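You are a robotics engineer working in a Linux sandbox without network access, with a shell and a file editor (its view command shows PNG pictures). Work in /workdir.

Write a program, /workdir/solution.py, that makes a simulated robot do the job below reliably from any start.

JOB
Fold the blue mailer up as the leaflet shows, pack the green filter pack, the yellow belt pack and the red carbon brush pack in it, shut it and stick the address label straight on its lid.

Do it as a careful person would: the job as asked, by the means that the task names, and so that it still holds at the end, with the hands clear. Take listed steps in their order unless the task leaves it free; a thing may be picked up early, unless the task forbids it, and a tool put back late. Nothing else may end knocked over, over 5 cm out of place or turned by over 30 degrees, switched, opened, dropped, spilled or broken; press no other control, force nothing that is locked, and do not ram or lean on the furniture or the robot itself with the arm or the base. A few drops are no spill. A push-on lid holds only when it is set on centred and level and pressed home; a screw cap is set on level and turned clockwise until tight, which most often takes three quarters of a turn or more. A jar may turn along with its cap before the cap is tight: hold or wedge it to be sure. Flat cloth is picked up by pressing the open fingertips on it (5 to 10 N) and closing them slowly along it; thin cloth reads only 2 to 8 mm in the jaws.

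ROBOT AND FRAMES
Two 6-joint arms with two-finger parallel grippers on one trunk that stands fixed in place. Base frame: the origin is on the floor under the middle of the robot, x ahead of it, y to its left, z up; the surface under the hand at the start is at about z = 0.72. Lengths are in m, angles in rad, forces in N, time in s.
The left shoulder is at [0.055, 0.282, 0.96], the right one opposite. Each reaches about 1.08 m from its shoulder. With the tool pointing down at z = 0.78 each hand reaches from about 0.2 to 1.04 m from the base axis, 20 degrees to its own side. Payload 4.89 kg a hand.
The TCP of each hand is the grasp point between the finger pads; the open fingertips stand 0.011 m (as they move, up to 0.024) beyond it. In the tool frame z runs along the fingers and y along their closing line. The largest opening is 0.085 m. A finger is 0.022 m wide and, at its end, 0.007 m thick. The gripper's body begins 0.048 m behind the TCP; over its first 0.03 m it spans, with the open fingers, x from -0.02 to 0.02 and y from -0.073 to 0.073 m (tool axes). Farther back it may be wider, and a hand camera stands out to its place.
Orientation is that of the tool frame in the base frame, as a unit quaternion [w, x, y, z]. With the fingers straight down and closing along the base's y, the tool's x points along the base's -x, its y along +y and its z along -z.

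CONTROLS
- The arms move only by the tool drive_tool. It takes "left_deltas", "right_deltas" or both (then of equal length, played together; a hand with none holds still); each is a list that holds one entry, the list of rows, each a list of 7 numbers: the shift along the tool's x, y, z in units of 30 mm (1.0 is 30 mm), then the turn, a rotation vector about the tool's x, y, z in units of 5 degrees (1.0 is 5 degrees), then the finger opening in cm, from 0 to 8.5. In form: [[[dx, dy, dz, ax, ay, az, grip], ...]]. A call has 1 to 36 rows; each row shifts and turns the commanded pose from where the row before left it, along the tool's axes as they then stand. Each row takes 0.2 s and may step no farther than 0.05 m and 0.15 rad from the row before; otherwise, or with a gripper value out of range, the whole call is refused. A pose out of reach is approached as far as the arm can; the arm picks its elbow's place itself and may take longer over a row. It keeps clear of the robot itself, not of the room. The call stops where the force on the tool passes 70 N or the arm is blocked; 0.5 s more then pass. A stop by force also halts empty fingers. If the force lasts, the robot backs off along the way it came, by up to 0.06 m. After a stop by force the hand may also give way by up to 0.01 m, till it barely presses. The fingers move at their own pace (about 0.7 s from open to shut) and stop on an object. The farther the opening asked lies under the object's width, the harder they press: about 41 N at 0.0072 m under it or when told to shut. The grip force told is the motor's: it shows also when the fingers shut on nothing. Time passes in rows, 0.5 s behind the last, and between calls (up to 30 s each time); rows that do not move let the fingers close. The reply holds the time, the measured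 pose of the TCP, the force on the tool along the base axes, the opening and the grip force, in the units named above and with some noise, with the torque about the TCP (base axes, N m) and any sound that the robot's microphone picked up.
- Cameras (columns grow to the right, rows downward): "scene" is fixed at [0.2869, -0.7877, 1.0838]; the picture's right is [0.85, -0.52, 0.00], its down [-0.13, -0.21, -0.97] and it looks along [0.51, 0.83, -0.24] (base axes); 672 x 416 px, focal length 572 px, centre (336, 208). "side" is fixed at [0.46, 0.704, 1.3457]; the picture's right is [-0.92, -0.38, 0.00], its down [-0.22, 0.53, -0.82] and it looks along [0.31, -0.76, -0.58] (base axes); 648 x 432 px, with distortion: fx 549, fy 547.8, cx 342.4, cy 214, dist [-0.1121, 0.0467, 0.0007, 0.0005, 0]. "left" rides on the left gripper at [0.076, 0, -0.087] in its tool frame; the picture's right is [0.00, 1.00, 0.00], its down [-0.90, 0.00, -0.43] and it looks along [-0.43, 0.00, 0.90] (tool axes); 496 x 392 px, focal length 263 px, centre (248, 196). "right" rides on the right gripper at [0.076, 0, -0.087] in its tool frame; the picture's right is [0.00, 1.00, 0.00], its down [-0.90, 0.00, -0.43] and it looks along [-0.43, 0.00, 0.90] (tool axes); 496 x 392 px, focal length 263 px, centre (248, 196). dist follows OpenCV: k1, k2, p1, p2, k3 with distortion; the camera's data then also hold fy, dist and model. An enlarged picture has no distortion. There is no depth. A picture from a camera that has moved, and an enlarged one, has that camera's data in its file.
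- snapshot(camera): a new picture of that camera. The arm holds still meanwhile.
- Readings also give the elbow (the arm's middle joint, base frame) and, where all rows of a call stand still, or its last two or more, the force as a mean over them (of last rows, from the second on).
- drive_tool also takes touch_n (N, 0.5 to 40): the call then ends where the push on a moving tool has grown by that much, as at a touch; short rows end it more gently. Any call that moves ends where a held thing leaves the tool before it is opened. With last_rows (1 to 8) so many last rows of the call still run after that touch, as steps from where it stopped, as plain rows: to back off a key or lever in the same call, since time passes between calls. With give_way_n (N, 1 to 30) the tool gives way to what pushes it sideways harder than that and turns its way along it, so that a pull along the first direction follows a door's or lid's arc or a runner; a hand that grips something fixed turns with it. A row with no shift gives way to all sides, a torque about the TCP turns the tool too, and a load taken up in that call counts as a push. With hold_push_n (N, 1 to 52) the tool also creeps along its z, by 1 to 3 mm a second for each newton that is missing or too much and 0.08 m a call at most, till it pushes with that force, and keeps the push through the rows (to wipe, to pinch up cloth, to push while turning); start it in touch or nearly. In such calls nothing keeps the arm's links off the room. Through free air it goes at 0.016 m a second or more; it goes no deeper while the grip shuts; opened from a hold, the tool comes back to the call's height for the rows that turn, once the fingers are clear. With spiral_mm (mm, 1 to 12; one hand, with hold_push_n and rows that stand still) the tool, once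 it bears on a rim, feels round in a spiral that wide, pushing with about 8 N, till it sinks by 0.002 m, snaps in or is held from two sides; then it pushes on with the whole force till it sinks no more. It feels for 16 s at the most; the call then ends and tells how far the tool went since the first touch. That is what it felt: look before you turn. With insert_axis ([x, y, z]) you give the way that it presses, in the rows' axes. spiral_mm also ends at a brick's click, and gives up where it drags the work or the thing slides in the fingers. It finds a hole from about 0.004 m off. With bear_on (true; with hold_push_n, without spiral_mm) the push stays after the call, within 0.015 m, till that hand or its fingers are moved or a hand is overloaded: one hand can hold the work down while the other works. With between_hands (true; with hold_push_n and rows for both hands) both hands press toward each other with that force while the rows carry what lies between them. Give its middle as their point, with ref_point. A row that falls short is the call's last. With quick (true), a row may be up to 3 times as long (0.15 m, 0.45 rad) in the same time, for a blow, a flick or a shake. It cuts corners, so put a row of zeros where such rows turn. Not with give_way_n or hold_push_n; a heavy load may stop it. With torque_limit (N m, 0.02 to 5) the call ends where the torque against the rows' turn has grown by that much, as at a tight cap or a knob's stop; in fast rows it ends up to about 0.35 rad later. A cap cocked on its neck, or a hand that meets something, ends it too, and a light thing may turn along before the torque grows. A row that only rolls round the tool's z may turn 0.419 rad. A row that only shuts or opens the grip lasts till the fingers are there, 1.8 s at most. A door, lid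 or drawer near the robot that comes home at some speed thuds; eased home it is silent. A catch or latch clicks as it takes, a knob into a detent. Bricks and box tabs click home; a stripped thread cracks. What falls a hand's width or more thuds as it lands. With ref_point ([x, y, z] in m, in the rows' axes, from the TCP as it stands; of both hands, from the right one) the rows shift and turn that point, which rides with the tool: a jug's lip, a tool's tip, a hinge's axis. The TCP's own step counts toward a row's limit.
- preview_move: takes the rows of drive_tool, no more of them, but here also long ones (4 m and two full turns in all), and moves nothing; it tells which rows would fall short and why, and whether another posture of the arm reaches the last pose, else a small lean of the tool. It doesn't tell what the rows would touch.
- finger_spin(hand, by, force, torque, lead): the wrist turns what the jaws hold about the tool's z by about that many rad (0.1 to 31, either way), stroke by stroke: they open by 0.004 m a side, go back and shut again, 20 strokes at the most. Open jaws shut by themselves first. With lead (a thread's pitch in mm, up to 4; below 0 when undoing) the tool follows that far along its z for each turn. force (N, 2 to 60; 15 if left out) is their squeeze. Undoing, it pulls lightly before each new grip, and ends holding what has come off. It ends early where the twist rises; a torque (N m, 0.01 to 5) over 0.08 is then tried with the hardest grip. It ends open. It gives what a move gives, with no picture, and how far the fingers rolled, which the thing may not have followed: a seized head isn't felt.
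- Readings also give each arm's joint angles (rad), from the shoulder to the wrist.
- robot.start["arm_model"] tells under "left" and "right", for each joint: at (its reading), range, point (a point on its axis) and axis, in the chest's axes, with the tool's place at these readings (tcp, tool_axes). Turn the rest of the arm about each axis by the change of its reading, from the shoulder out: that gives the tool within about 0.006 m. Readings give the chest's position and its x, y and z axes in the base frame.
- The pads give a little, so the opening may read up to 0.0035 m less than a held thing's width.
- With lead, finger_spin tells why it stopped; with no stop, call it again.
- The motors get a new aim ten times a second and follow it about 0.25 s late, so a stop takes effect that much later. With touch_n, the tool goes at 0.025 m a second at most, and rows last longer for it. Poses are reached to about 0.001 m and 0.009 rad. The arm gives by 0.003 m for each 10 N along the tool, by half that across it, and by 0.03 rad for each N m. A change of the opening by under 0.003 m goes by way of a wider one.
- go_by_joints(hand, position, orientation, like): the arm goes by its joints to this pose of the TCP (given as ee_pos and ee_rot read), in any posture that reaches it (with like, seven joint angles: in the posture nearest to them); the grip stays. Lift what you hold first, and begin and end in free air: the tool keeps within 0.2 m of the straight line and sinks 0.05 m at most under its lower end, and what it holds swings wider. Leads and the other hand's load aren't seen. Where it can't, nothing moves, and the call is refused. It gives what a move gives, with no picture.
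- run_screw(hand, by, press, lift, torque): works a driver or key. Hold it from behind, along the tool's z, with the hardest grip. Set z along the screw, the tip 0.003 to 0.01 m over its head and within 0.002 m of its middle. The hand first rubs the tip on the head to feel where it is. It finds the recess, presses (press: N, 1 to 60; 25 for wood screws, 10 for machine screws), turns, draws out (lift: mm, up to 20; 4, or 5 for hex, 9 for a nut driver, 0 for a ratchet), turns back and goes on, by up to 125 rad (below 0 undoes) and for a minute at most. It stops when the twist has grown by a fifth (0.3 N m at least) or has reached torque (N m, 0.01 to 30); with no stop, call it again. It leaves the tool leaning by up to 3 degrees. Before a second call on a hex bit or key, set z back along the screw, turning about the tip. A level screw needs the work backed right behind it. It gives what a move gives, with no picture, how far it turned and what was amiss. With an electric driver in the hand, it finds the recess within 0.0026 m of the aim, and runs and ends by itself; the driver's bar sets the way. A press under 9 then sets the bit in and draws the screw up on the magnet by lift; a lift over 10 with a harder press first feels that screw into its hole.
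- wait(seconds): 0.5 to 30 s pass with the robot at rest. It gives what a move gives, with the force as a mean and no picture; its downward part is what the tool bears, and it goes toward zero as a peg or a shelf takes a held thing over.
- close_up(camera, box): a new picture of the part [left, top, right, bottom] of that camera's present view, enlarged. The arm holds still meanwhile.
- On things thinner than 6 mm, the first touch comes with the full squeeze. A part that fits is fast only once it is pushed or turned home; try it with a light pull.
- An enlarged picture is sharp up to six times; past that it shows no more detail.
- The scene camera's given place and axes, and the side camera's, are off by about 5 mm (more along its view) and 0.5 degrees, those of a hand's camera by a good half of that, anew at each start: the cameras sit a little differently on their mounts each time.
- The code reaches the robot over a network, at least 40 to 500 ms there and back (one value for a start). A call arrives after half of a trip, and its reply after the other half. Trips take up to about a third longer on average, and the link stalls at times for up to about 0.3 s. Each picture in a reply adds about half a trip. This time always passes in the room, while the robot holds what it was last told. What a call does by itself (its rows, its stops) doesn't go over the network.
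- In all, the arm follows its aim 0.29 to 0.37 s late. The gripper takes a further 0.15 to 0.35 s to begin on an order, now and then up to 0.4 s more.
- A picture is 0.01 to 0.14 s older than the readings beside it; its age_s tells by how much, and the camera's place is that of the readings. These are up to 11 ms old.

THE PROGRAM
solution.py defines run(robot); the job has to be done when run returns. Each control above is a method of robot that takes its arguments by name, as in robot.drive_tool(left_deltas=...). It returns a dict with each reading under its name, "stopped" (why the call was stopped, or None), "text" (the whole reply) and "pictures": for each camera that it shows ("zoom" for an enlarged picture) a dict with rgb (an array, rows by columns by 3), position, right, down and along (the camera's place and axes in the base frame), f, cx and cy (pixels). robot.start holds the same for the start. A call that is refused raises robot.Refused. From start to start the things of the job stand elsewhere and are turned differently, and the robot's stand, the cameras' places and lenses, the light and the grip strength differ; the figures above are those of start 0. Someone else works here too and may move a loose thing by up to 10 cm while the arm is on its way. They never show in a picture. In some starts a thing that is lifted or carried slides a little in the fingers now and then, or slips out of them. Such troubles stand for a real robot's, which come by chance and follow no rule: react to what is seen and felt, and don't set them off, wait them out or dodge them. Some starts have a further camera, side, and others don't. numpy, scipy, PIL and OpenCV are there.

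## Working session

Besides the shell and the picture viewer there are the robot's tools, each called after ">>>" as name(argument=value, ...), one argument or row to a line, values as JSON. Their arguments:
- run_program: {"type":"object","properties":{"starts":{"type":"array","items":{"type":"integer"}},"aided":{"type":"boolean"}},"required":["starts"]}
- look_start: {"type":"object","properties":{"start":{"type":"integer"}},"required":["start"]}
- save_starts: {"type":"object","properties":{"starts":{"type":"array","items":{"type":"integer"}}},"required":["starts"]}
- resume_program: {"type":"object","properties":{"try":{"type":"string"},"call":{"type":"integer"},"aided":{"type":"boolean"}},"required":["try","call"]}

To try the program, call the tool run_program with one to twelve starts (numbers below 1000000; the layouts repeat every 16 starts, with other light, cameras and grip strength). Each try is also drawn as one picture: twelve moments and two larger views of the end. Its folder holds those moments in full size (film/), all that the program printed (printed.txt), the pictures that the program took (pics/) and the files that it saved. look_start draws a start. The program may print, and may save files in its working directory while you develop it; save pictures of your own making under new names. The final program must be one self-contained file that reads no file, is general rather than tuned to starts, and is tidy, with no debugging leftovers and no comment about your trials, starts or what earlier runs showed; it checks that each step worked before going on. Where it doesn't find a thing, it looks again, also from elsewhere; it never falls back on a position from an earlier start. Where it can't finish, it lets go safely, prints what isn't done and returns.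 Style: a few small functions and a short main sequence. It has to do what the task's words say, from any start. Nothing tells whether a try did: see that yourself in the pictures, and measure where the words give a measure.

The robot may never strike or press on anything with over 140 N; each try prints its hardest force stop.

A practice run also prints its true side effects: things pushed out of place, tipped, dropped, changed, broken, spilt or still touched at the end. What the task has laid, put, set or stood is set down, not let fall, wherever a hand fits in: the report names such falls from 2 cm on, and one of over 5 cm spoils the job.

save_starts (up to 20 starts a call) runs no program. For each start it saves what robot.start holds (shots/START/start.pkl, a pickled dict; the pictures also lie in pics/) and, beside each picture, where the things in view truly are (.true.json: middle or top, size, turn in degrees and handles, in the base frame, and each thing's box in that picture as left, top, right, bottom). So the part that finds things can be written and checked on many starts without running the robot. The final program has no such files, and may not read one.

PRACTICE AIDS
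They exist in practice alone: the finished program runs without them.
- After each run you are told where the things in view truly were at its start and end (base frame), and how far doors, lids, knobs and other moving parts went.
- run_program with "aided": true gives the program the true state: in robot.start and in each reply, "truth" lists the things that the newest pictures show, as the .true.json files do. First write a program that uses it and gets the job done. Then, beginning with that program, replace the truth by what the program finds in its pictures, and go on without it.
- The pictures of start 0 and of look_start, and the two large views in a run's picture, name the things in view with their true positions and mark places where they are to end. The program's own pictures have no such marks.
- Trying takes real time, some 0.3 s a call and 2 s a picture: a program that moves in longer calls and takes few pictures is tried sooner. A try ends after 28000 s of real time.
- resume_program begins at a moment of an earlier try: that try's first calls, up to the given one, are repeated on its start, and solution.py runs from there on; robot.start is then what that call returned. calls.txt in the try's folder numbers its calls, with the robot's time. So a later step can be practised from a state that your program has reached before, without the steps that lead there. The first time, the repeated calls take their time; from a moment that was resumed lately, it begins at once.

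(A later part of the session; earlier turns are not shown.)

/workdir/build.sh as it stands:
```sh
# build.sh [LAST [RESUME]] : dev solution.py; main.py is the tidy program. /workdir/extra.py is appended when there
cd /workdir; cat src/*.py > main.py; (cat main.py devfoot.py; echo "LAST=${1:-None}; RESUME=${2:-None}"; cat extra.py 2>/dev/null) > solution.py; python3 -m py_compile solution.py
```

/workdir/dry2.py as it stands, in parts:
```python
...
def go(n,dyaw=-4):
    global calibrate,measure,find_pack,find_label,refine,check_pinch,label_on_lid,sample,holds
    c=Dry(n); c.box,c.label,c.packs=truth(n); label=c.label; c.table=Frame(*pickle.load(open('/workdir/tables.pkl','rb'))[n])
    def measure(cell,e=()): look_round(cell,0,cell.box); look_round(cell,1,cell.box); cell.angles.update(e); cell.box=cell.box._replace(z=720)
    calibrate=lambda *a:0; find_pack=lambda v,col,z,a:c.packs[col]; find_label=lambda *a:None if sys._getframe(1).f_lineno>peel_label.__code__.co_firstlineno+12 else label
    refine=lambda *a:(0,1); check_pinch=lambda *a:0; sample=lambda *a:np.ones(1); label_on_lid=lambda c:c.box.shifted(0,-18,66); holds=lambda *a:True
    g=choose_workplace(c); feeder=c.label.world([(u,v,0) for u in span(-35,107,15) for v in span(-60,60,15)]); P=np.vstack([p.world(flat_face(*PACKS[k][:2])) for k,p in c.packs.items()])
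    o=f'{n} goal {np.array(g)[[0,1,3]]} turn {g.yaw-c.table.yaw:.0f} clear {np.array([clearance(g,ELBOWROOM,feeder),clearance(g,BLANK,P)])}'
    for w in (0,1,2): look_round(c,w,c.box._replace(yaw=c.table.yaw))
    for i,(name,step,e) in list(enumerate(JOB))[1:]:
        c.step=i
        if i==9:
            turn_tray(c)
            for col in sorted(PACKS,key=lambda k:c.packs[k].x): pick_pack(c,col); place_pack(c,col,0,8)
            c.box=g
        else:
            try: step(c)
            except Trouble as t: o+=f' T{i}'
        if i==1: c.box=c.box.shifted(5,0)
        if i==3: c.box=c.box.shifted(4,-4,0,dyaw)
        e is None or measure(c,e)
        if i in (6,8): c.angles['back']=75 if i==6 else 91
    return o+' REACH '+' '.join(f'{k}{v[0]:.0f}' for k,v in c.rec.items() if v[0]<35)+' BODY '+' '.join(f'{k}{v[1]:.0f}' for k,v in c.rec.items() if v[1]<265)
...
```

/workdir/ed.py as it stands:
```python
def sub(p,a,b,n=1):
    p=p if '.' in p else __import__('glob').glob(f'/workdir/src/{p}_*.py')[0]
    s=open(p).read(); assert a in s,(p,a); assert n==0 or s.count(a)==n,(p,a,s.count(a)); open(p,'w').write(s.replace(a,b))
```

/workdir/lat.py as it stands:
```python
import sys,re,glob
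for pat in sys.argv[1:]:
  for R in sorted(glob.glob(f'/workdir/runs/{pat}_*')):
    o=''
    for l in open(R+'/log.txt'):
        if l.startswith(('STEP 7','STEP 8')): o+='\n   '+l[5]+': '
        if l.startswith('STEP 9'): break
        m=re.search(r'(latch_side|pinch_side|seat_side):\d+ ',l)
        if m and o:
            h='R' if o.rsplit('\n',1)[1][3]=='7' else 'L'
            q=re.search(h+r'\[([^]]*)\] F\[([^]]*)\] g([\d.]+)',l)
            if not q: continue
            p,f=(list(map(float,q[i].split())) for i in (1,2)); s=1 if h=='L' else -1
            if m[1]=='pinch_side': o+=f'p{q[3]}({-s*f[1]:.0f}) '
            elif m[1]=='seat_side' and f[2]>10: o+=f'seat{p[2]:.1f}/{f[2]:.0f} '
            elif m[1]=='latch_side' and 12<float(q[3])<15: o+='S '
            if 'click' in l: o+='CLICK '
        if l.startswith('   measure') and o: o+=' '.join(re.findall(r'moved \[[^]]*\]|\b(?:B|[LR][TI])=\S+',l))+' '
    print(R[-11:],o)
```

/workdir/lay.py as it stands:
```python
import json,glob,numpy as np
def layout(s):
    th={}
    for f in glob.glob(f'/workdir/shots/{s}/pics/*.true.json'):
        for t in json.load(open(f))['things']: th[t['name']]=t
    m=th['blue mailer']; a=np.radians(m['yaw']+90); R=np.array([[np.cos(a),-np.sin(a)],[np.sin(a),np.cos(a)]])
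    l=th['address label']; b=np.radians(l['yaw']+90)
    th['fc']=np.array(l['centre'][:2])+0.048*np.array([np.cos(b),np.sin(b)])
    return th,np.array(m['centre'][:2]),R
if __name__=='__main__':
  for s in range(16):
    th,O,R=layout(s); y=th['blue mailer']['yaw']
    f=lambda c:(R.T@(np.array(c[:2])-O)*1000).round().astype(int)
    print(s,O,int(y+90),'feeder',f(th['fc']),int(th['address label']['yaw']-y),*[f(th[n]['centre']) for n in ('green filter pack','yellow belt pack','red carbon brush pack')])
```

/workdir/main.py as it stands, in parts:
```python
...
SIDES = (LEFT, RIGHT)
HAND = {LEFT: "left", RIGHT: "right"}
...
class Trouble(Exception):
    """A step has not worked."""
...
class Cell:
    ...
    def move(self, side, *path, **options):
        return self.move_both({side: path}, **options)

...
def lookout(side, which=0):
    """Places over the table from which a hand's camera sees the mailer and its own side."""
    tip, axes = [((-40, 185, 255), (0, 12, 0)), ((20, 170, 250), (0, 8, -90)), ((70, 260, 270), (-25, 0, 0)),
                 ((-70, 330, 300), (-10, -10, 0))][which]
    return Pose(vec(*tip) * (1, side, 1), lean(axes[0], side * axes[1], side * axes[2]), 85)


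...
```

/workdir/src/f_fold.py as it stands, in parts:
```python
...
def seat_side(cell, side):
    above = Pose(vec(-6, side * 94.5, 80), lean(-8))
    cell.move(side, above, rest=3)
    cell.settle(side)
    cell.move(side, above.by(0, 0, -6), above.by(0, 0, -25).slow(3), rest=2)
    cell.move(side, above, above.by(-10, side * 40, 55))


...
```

View /workdir/runs/088_start135/film.png

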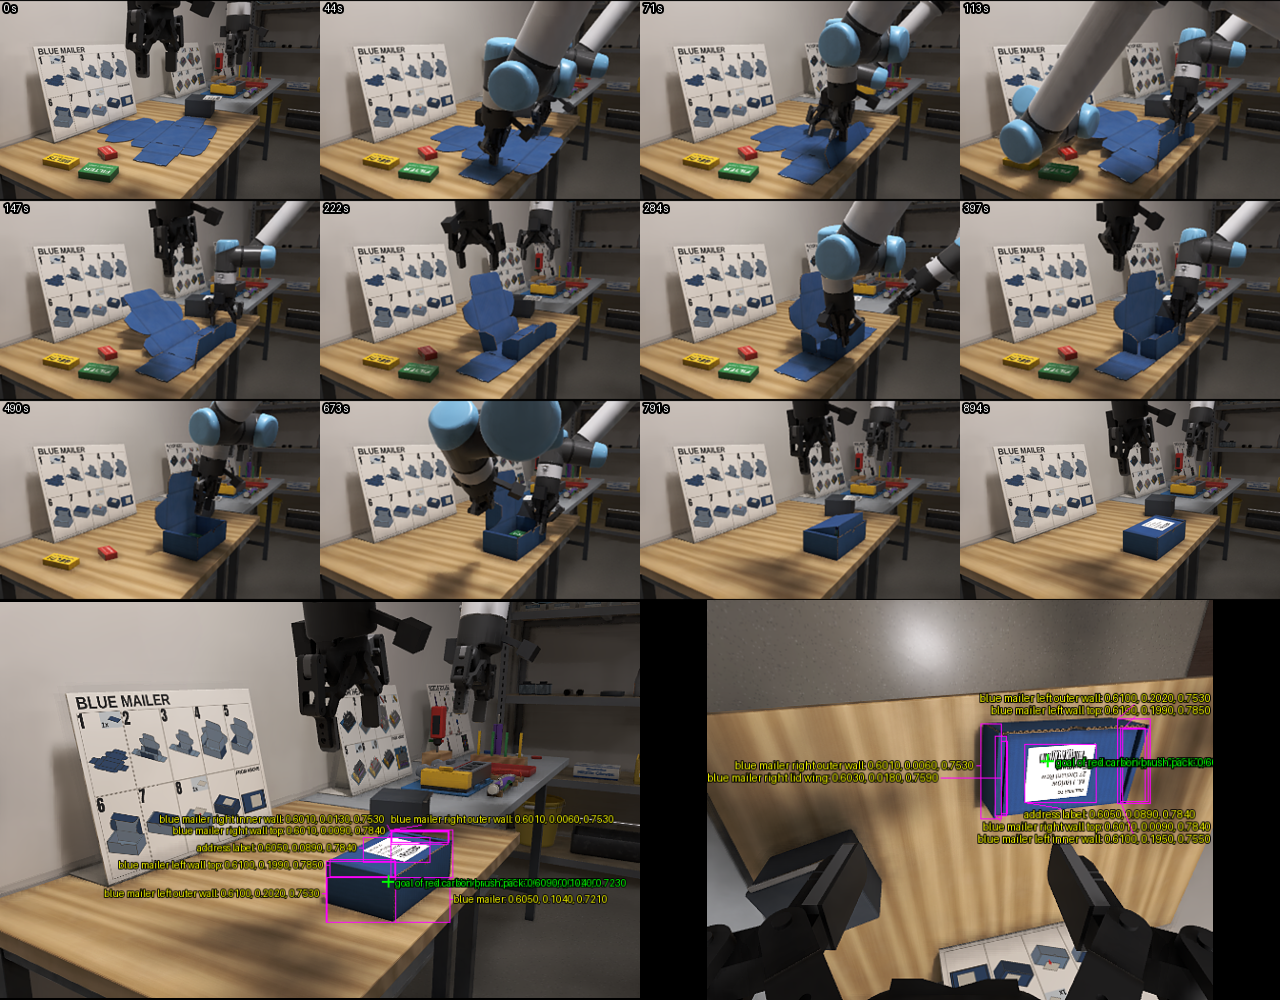

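```bash
cd /workdir && for r in 135 136 143; do echo == $r; sed -n '/STEP 7 /,/STEP 9 /p' runs/088_start$r/log.txt | grep -E "seat_side|stroke_side|measure |STEP" | cut -c1-230; done; python3 lat.py 088
```

```text
== 135
STEP 7 lock the right wall (call 123)
#135 t=310 latch_side>stroke_side:945 R[ -5.7 -97.4  36.5] F[-0.9 -1.5  0.5] g9.1
#136 t=312 latch_side>stroke_side:947 R[ -4.7 -96.9  29.6] F[-0.6 -4.1  8.5] g9.6
#137 t=314 latch_side>stroke_side:950 R[ -6.8 -95.4  35.7] F[ 1.1 -1.5 -0.8] g13.3
#139 t=320 latch_side>stroke_side:945 R[ -7.3 -96.9  35.7] F[ 0.9 -0.5 -0.1] g9.6
#140 t=322 latch_side>stroke_side:947 R[ -6.  -96.9  29.6] F[-1.6 -4.6 11.9] g9.6
#141 t=324 latch_side>stroke_side:950 R[ -7.3 -96.   35.8] F[0.2 0.  0.2] g12.8
#143 t=329 latch_side>stroke_side:945 R[ -5.7 -96.7  36.6] F[-1.8 -3.1  0.2] g9.8
#144 t=331 latch_side>stroke_side:947 R[ -5.1 -96.5  28.6] F[ 1.  -3.8  6.7] g9.8
#145 t=333 latch_side>stroke_side:950 R[ -6.6 -95.8  34.9] F[ 0.5  0.1 -0.2] g13.4
#147 t=338 latch_side>stroke_side:945 R[ -6.6 -97.   35.7] F[ 0.6 -2.4  0.4] g9.3
#148 t=341 latch_side>stroke_side:947 R[ -5.7 -96.6  30.5] F[ 0.1 -4.7 13.2] g9.6
#149 t=342 latch_side>stroke_side:947 R[ -5.6 -96.5  26.8] F[-0.2 -3.7 13. ] g9.6
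#150 t=344 latch_side>stroke_side:950 R[ -7.6 -95.5  36. ] F[-0.2 -2.3 -1.3] g13.1
#152 t=349 latch_side>stroke_side:945 R[ -7.  -96.3  35.3] F[-0.6 -3.4  2.3] g9.5
#153 t=351 latch_side>stroke_side:947 R[ -6.4 -96.5  29.3] F[ 0.5 -3.8 10.8] g9.5
#154 t=354 latch_side>stroke_side:950 R[ -7.1 -95.2  34.8] F[-0.6 -1.8 -0.4] g13.2
#156 t=358 latch_side>stroke_side:945 R[ -7.5 -96.7  35.6] F[-0.  -1.6  1. ] g9.3
#157 t=361 latch_side>stroke_side:947 R[ -7.1 -96.6  31.9] F[-0.9 -6.3 15.5] g9.8
#158 t=362 latch_side>stroke_side:947 R[ -6.6 -96.7  28.9] F[-2.  -2.7 15.3] g9.8
#159 t=364 latch_side>stroke_side:950 R[ -7.3 -95.2  35.9] F[-0.6 -1.6 -0.9] g12.9
#161 t=367 lock_side>seat_side:967 R[ -9.2 -96.   79.8] F[ 0.2  0.  -0.3] g0.2
#162 t=370 lock_side>seat_side:969 R[ -4.9 -91.5  66.2] F[-2.1  0.7 19.3] g0.2 heard: click, click
#163 t=371 lock_side>seat_side:970 R[ -15.6 -133.7  137.5] F[-0.5  0.1 -0.4] g0.2
   measure 0.89 moved [ 1.7 -2.5] -0.3 z 720.0 F=91 B=83 RO=90 RT=90 RI=90
STEP 8 lock the left wall (call 171)
#186 t=436 latch_side>stroke_side:945 L[-6.9 92.8 36.9] F[-0.4 -1.5  0.8] g9.2
#187 t=438 latch_side>stroke_side:947 L[-5.8 93.4 28. ] F[-0.9 -5.6 10. ] g9.4 heard: click, click
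#188 t=440 latch_side>stroke_side:950 L[-7.  94.3 34. ] F[ 0.1 -1.4 -0.2] g13.4
#190 t=443 lock_side>seat_side:967 L[-6.8 92.2 81.8] F[ 0.3 -0.2 -0.2] g0.0
#191 t=446 lock_side>seat_side:969 L[-6.  95.4 66.9] F[-7.3 -0.9 32.3] g0.0
#192 t=447 lock_side>seat_side:970 L[-16.8 136.1 132.2] F[-0.4  0.2 -0.2] g0.0
#194 t=453 lock_side>seat_side:967 R[ -6.6 -95.4  80.7] F[-0.2  0.3  0. ] g0.2
#195 t=455 lock_side>seat_side:969 R[ -5.9 -93.1  64.6] F[-4.2  1.5 19.9] g0.2
#196 t=457 lock_side>seat_side:970 R[ -17.6 -133.6  133.8] F[ 0.7  0.3 -0.5] g0.2
   measure 0.87 moved [ 0.1 -5.3] -0.2 z 720.0 F=90 B=91 LO=88 LT=90 LI=90
STEP 9 put the packs in (call 203)
== 136
STEP 7 lock the right wall (call 123)
#136 t=310 latch_side>stroke_side:945 R[ -6.5 -95.4  36.5] F[-1.   3.   0.7] g9.3
#137 t=312 latch_side>stroke_side:947 R[ -6.2 -95.1  35.3] F[-5.1 -3.  19. ] g9.3 heard: click, click
#138 t=314 latch_side>stroke_side:950 R[ -6.2 -94.4  35.2] F[ 0.5  0.6 -0.3] g12.8
#140 t=317 lock_side>seat_side:967 R[ -5.3 -93.5  80.8] F[-0.2 -0.8  0.1] g0.1
#141 t=320 lock_side>seat_side:969 R[ -7.  -94.3  67.4] F[-4.7  0.4 24.9] g0.1
#142 t=322 lock_side>seat_side:970 R[ -17.5 -137.1  133.5] F[ 0.1  0.5 -0.2] g0.1
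   measure 0.86 moved [0.4 0.7] -0.4 z 719.8 F=90 B=84 RO=89 RT=90 RI=90
STEP 8 lock the left wall (call 150)
#164 t=380 latch_side>stroke_side:945 L[-6.3 95.6 37.2] F[ 0.  -0.9  0.2] g9.2
#165 t=382 latch_side>stroke_side:947 L[-6.1 95.3 37. ] F[-6.4  2.7 26.6] g9.2
#166 t=384 latch_side>stroke_side:947 L[-6.1 95.  36.1] F[-8.4  2.9 32.5] g9.7 heard: click, click
#167 t=386 latch_side>stroke_side:950 L[-7.6 93.9 35.1] F[-0.3 -0.1  0. ] g13.7
#169 t=389 lock_side>seat_side:967 L[-5.6 94.2 79.5] F[ 0.8  0.2 -0.7] g0.0
#170 t=392 lock_side>seat_side:969 L[-6.5 92.9 67. ] F[-3.  -1.4 21.1] g0.0
#171 t=393 lock_side>seat_side:970 L[-16.5 134.7 136. ] F[0.8 0.3 0.5] g0.0
#173 t=399 lock_side>seat_side:967 R[ -5.6 -93.9  79.8] F[-0.2  0.4 -0.9] g0.0
#174 t=402 lock_side>seat_side:969 R[ -5.8 -93.3  67.2] F[-3.3 -5.  23.2] g0.0
#175 t=403 lock_side>seat_side:970 R[ -15.5 -134.8  135.9] F[-0.1  0.2  0.6] g0.0
   measure 0.87 moved [0.9 0.6] -0.3 z 719.8 F=90 B=92 LO=88 LT=90 LI=90
STEP 9 put the packs in (call 182)
== 143
STEP 7 lock the right wall (call 110)
#122 t=301 latch_side>stroke_side:945 R[ -5.1 -95.2  37. ] F[-0.1  1.4  0.4] g9.3
#123 t=303 latch_side>stroke_side:947 R[ -5.  -95.2  36.9] F[-6.2  0.3 27.1] g9.3
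#124 t=305 latch_side>stroke_side:947 R[ -4.4 -95.1  33.2] F[-4.9  0.8 24.3] g9.6 heard: click, click
#125 t=307 latch_side>stroke_side:950 R[ -6.  -94.8  35.1] F[-0.8  0.   0. ] g12.8
#127 t=310 lock_side>seat_side:967 R[ -4.9 -93.7  79.4] F[-0.5 -0.5  0.7] g0.0
#128 t=313 lock_side>seat_side:969 R[ -6.6 -94.2  67.4] F[-4.7  0.  24.6] g0.0
#129 t=315 lock_side>seat_side:970 R[ -16.7 -134.5  135.6] F[0.6 0.4 0.7] g0.0
   measure 0.88 moved [0.  0.5] -0.1 z 719.8 F=90 B=84 RO=89 RT=90 RI=90
STEP 8 lock the left wall (call 137)
#149 t=370 latch_side>stroke_side:945 L[-7.2 95.  37. ] F[-0.1 -2.7  0.2] g9.1
#150 t=372 latch_side>stroke_side:947 L[-7.3 95.3 35.3] F[-4.2 -2.2 21.2] g9.6 heard: click, click
#151 t=375 latch_side>stroke_side:950 L[-8.1 95.5 35.6] F[ 1.2 -0.   0.3] g12.8
#153 t=378 lock_side>seat_side:967 L[-7.8 95.  79.9] F[ 0.6 -0.2  0.3] g0.0
#154 t=380 lock_side>seat_side:969 L[-5.6 93.2 67. ] F[-6.2  0.2 23.9] g0.0
#155 t=382 lock_side>seat_side:970 L[-16.1 134.6 134.8] F[ 0.5  0.4 -0.6] g0.0
#157 t=388 lock_side>seat_side:967 R[ -6.3 -94.6  79.3] F[-0.9 -0.2  0.5] g0.0
#158 t=390 lock_side>seat_side:969 R[ -5.8 -92.8  67.1] F[-1.9  0.8 23.6] g0.0
#159 t=392 lock_side>seat_side:970 R[ -16.1 -133.7  134.2] F[-0.3 -0.7  0.1] g0.0
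   measure 0.89 moved [-0.2 -0.8] -0.3 z 719.9 F=90 B=91 LO=88 LT=90 LI=90
STEP 9 put the packs in (call 166)
88_start135 
   7: p9.1(-2) p9.6(-2) p9.8(-1) p9.3(-2) p9.5(-3) p9.3(-2) seat66.2/19 CLICK moved [ 1.7 -2.5] B=83 RT=90 RI=90 
   8: p14.5(12) p12.7(7) p11.4(6) p9.2(5) seat66.9/32 moved [ 0.1 -5.3] B=91 LT=90 LI=90 
88_start136 
   7: p9.2(3) seat67.4/25 moved [0.4 0.7] B=84 RT=90 RI=90 
   8: p11.3(3) p9.2(0) seat67.0/21 moved [0.9 0.6] B=92 LT=90 LI=90 
88_start139 
   7: p9.4(2) seat67.3/28 moved [1.6 1.1] B=84 RT=90 RI=90 
   8: p9.3(0) seat67.0/27 moved [-0.4  0.5] B=91 LT=90 LI=90 
88_start140 
   7: p8.9(2) seat67.3/28 moved [-1.4 -0.8] B=84 RT=90 RI=90 
   8: p9.6(4) seat67.1/23 moved [ 0.9 -1.5] B=92 LT=90 LI=90 
88_start141 
   7: p9.1(5) seat67.2/23 moved [1.  1.2] B=85 RT=90 RI=90 
   8: p9.1(-0) seat66.6/23 moved [ 0.1 -0.7] B=91 LT=90 LI=90 
88_start142 
   7: p9.5(-3) seat67.1/24 moved [ 0.8 -0.3] B=85 RT=90 RI=90 
   8: p9.1(1) seat66.8/23 moved [1.5 0.4] B=91 LT=90 LI=90 
88_start143 
   7: p9.3(3) seat67.4/25 moved [0.  0.5] B=84 RT=90 RI=90 
   8: p9.1(4) seat67.0/24 moved [-0.2 -0.8] B=91 LT=90 LI=90 
88_start144 
   7: p9.5(-1) seat66.9/25 moved [-0.1 -0.5] B=85 RT=90 RI=90 
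   8: p9.4(6) seat67.1/27 moved [ 0.  -2.5] B=91 LT=90 LI=90 
```

```bash
cd /workdir && python3 - <<'EOF'
from ed import sub
sub('f','''        raise Trouble("the side wall's tabs have not clicked home")
    if cell.angles.get(HAND[-side] + " outer", 0) > 75:  # with the back wall upright that side sinks in farther
        seat_side(cell, -side)''','''        raise Trouble("the side wall's tabs have not clicked home")


def seat_sides(cell):
    """With the back wall upright, both side walls sink in farther."""
    for side in SIDES:
        seat_side(cell, side)
        cell.move(side, lookout(side))''')
sub('z','''    ("put the packs in", pack_mailer, {}),''','''    ("press the side walls home", seat_sides, {}),
    ("put the packs in", pack_mailer, {}),''')
EOF
sed -i 's/if i==9:/if i==10:/' dry2.py; grep -n "above = Pose(vec(-6" -A6 src/f_fold.py; grep -l "blank has been moved" runs/*/log.txt; for f in runs/08[2-8]_*/log.txt; do n=$(grep -c "pick_pack>views\|pick_pack:[0-9]*.*snap" $f); echo -n "$(basename $(dirname $f)):$(grep -c 'left the tool' $f) "; done; grep -h "left the tool" runs/08[2-8]_*/log.txt | awk '{print $3}' | sed 's/:.*//' | sort | uniq -c
```

```text
264:    above = Pose(vec(-6, side * 94.5, 80), lean(-8))
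265-    cell.move(side, above, rest=3)
266-    cell.settle(side)
267-    cell.move(side, above.by(0, 0, -6), above.by(0, 0, -25).slow(3), rest=2)
268-    cell.move(side, above, above.by(-10, side * 40, 55))
269-
270-
082_start64:7 082_start79:4 082_start91:3 082_start92:3 083_start113:3 083_start114:3 083_start115:3 083_start116:3 084_start117:3 084_start118:7 084_start119:0 084_start120:4 084_start121:4 084_start122:4 084_start125:3 084_start130:3 085_start125:0 086_start120:0 087_start120:1 088_start135:3 088_start136:5 088_start139:4 088_start140:3 088_start141:3 088_start142:4 088_start143:4 088_start144:3       1 attempt>fold_tuck
      2 attempt>tuck_lid_in
     22 fold_back>rise
     23 fold_front>rise
      1 fold_wing>brace
     12 lock_side>latch_side
     25 raise_lid>rise
      1 run>rise
```

```bash
cd /workdir && ./build.sh && python3 dry2.py 8 12 | cut -c1-200
```

```text
8 goal [742.  55.   0.] turn 0 clear [89. 48.] REACH 4l:fold_back19 7r:push_lid34 10l:travel28 13r:fold_tuck34 14r:tuck_lid_in17 BODY 
12 goal [ 556. -208.   40.] turn -5 clear [47. 30.] REACH  BODY 5l:fold_ears257 8l:roll_side259 10l:travel263 11l:fold_wing227 11l:look_round228
```

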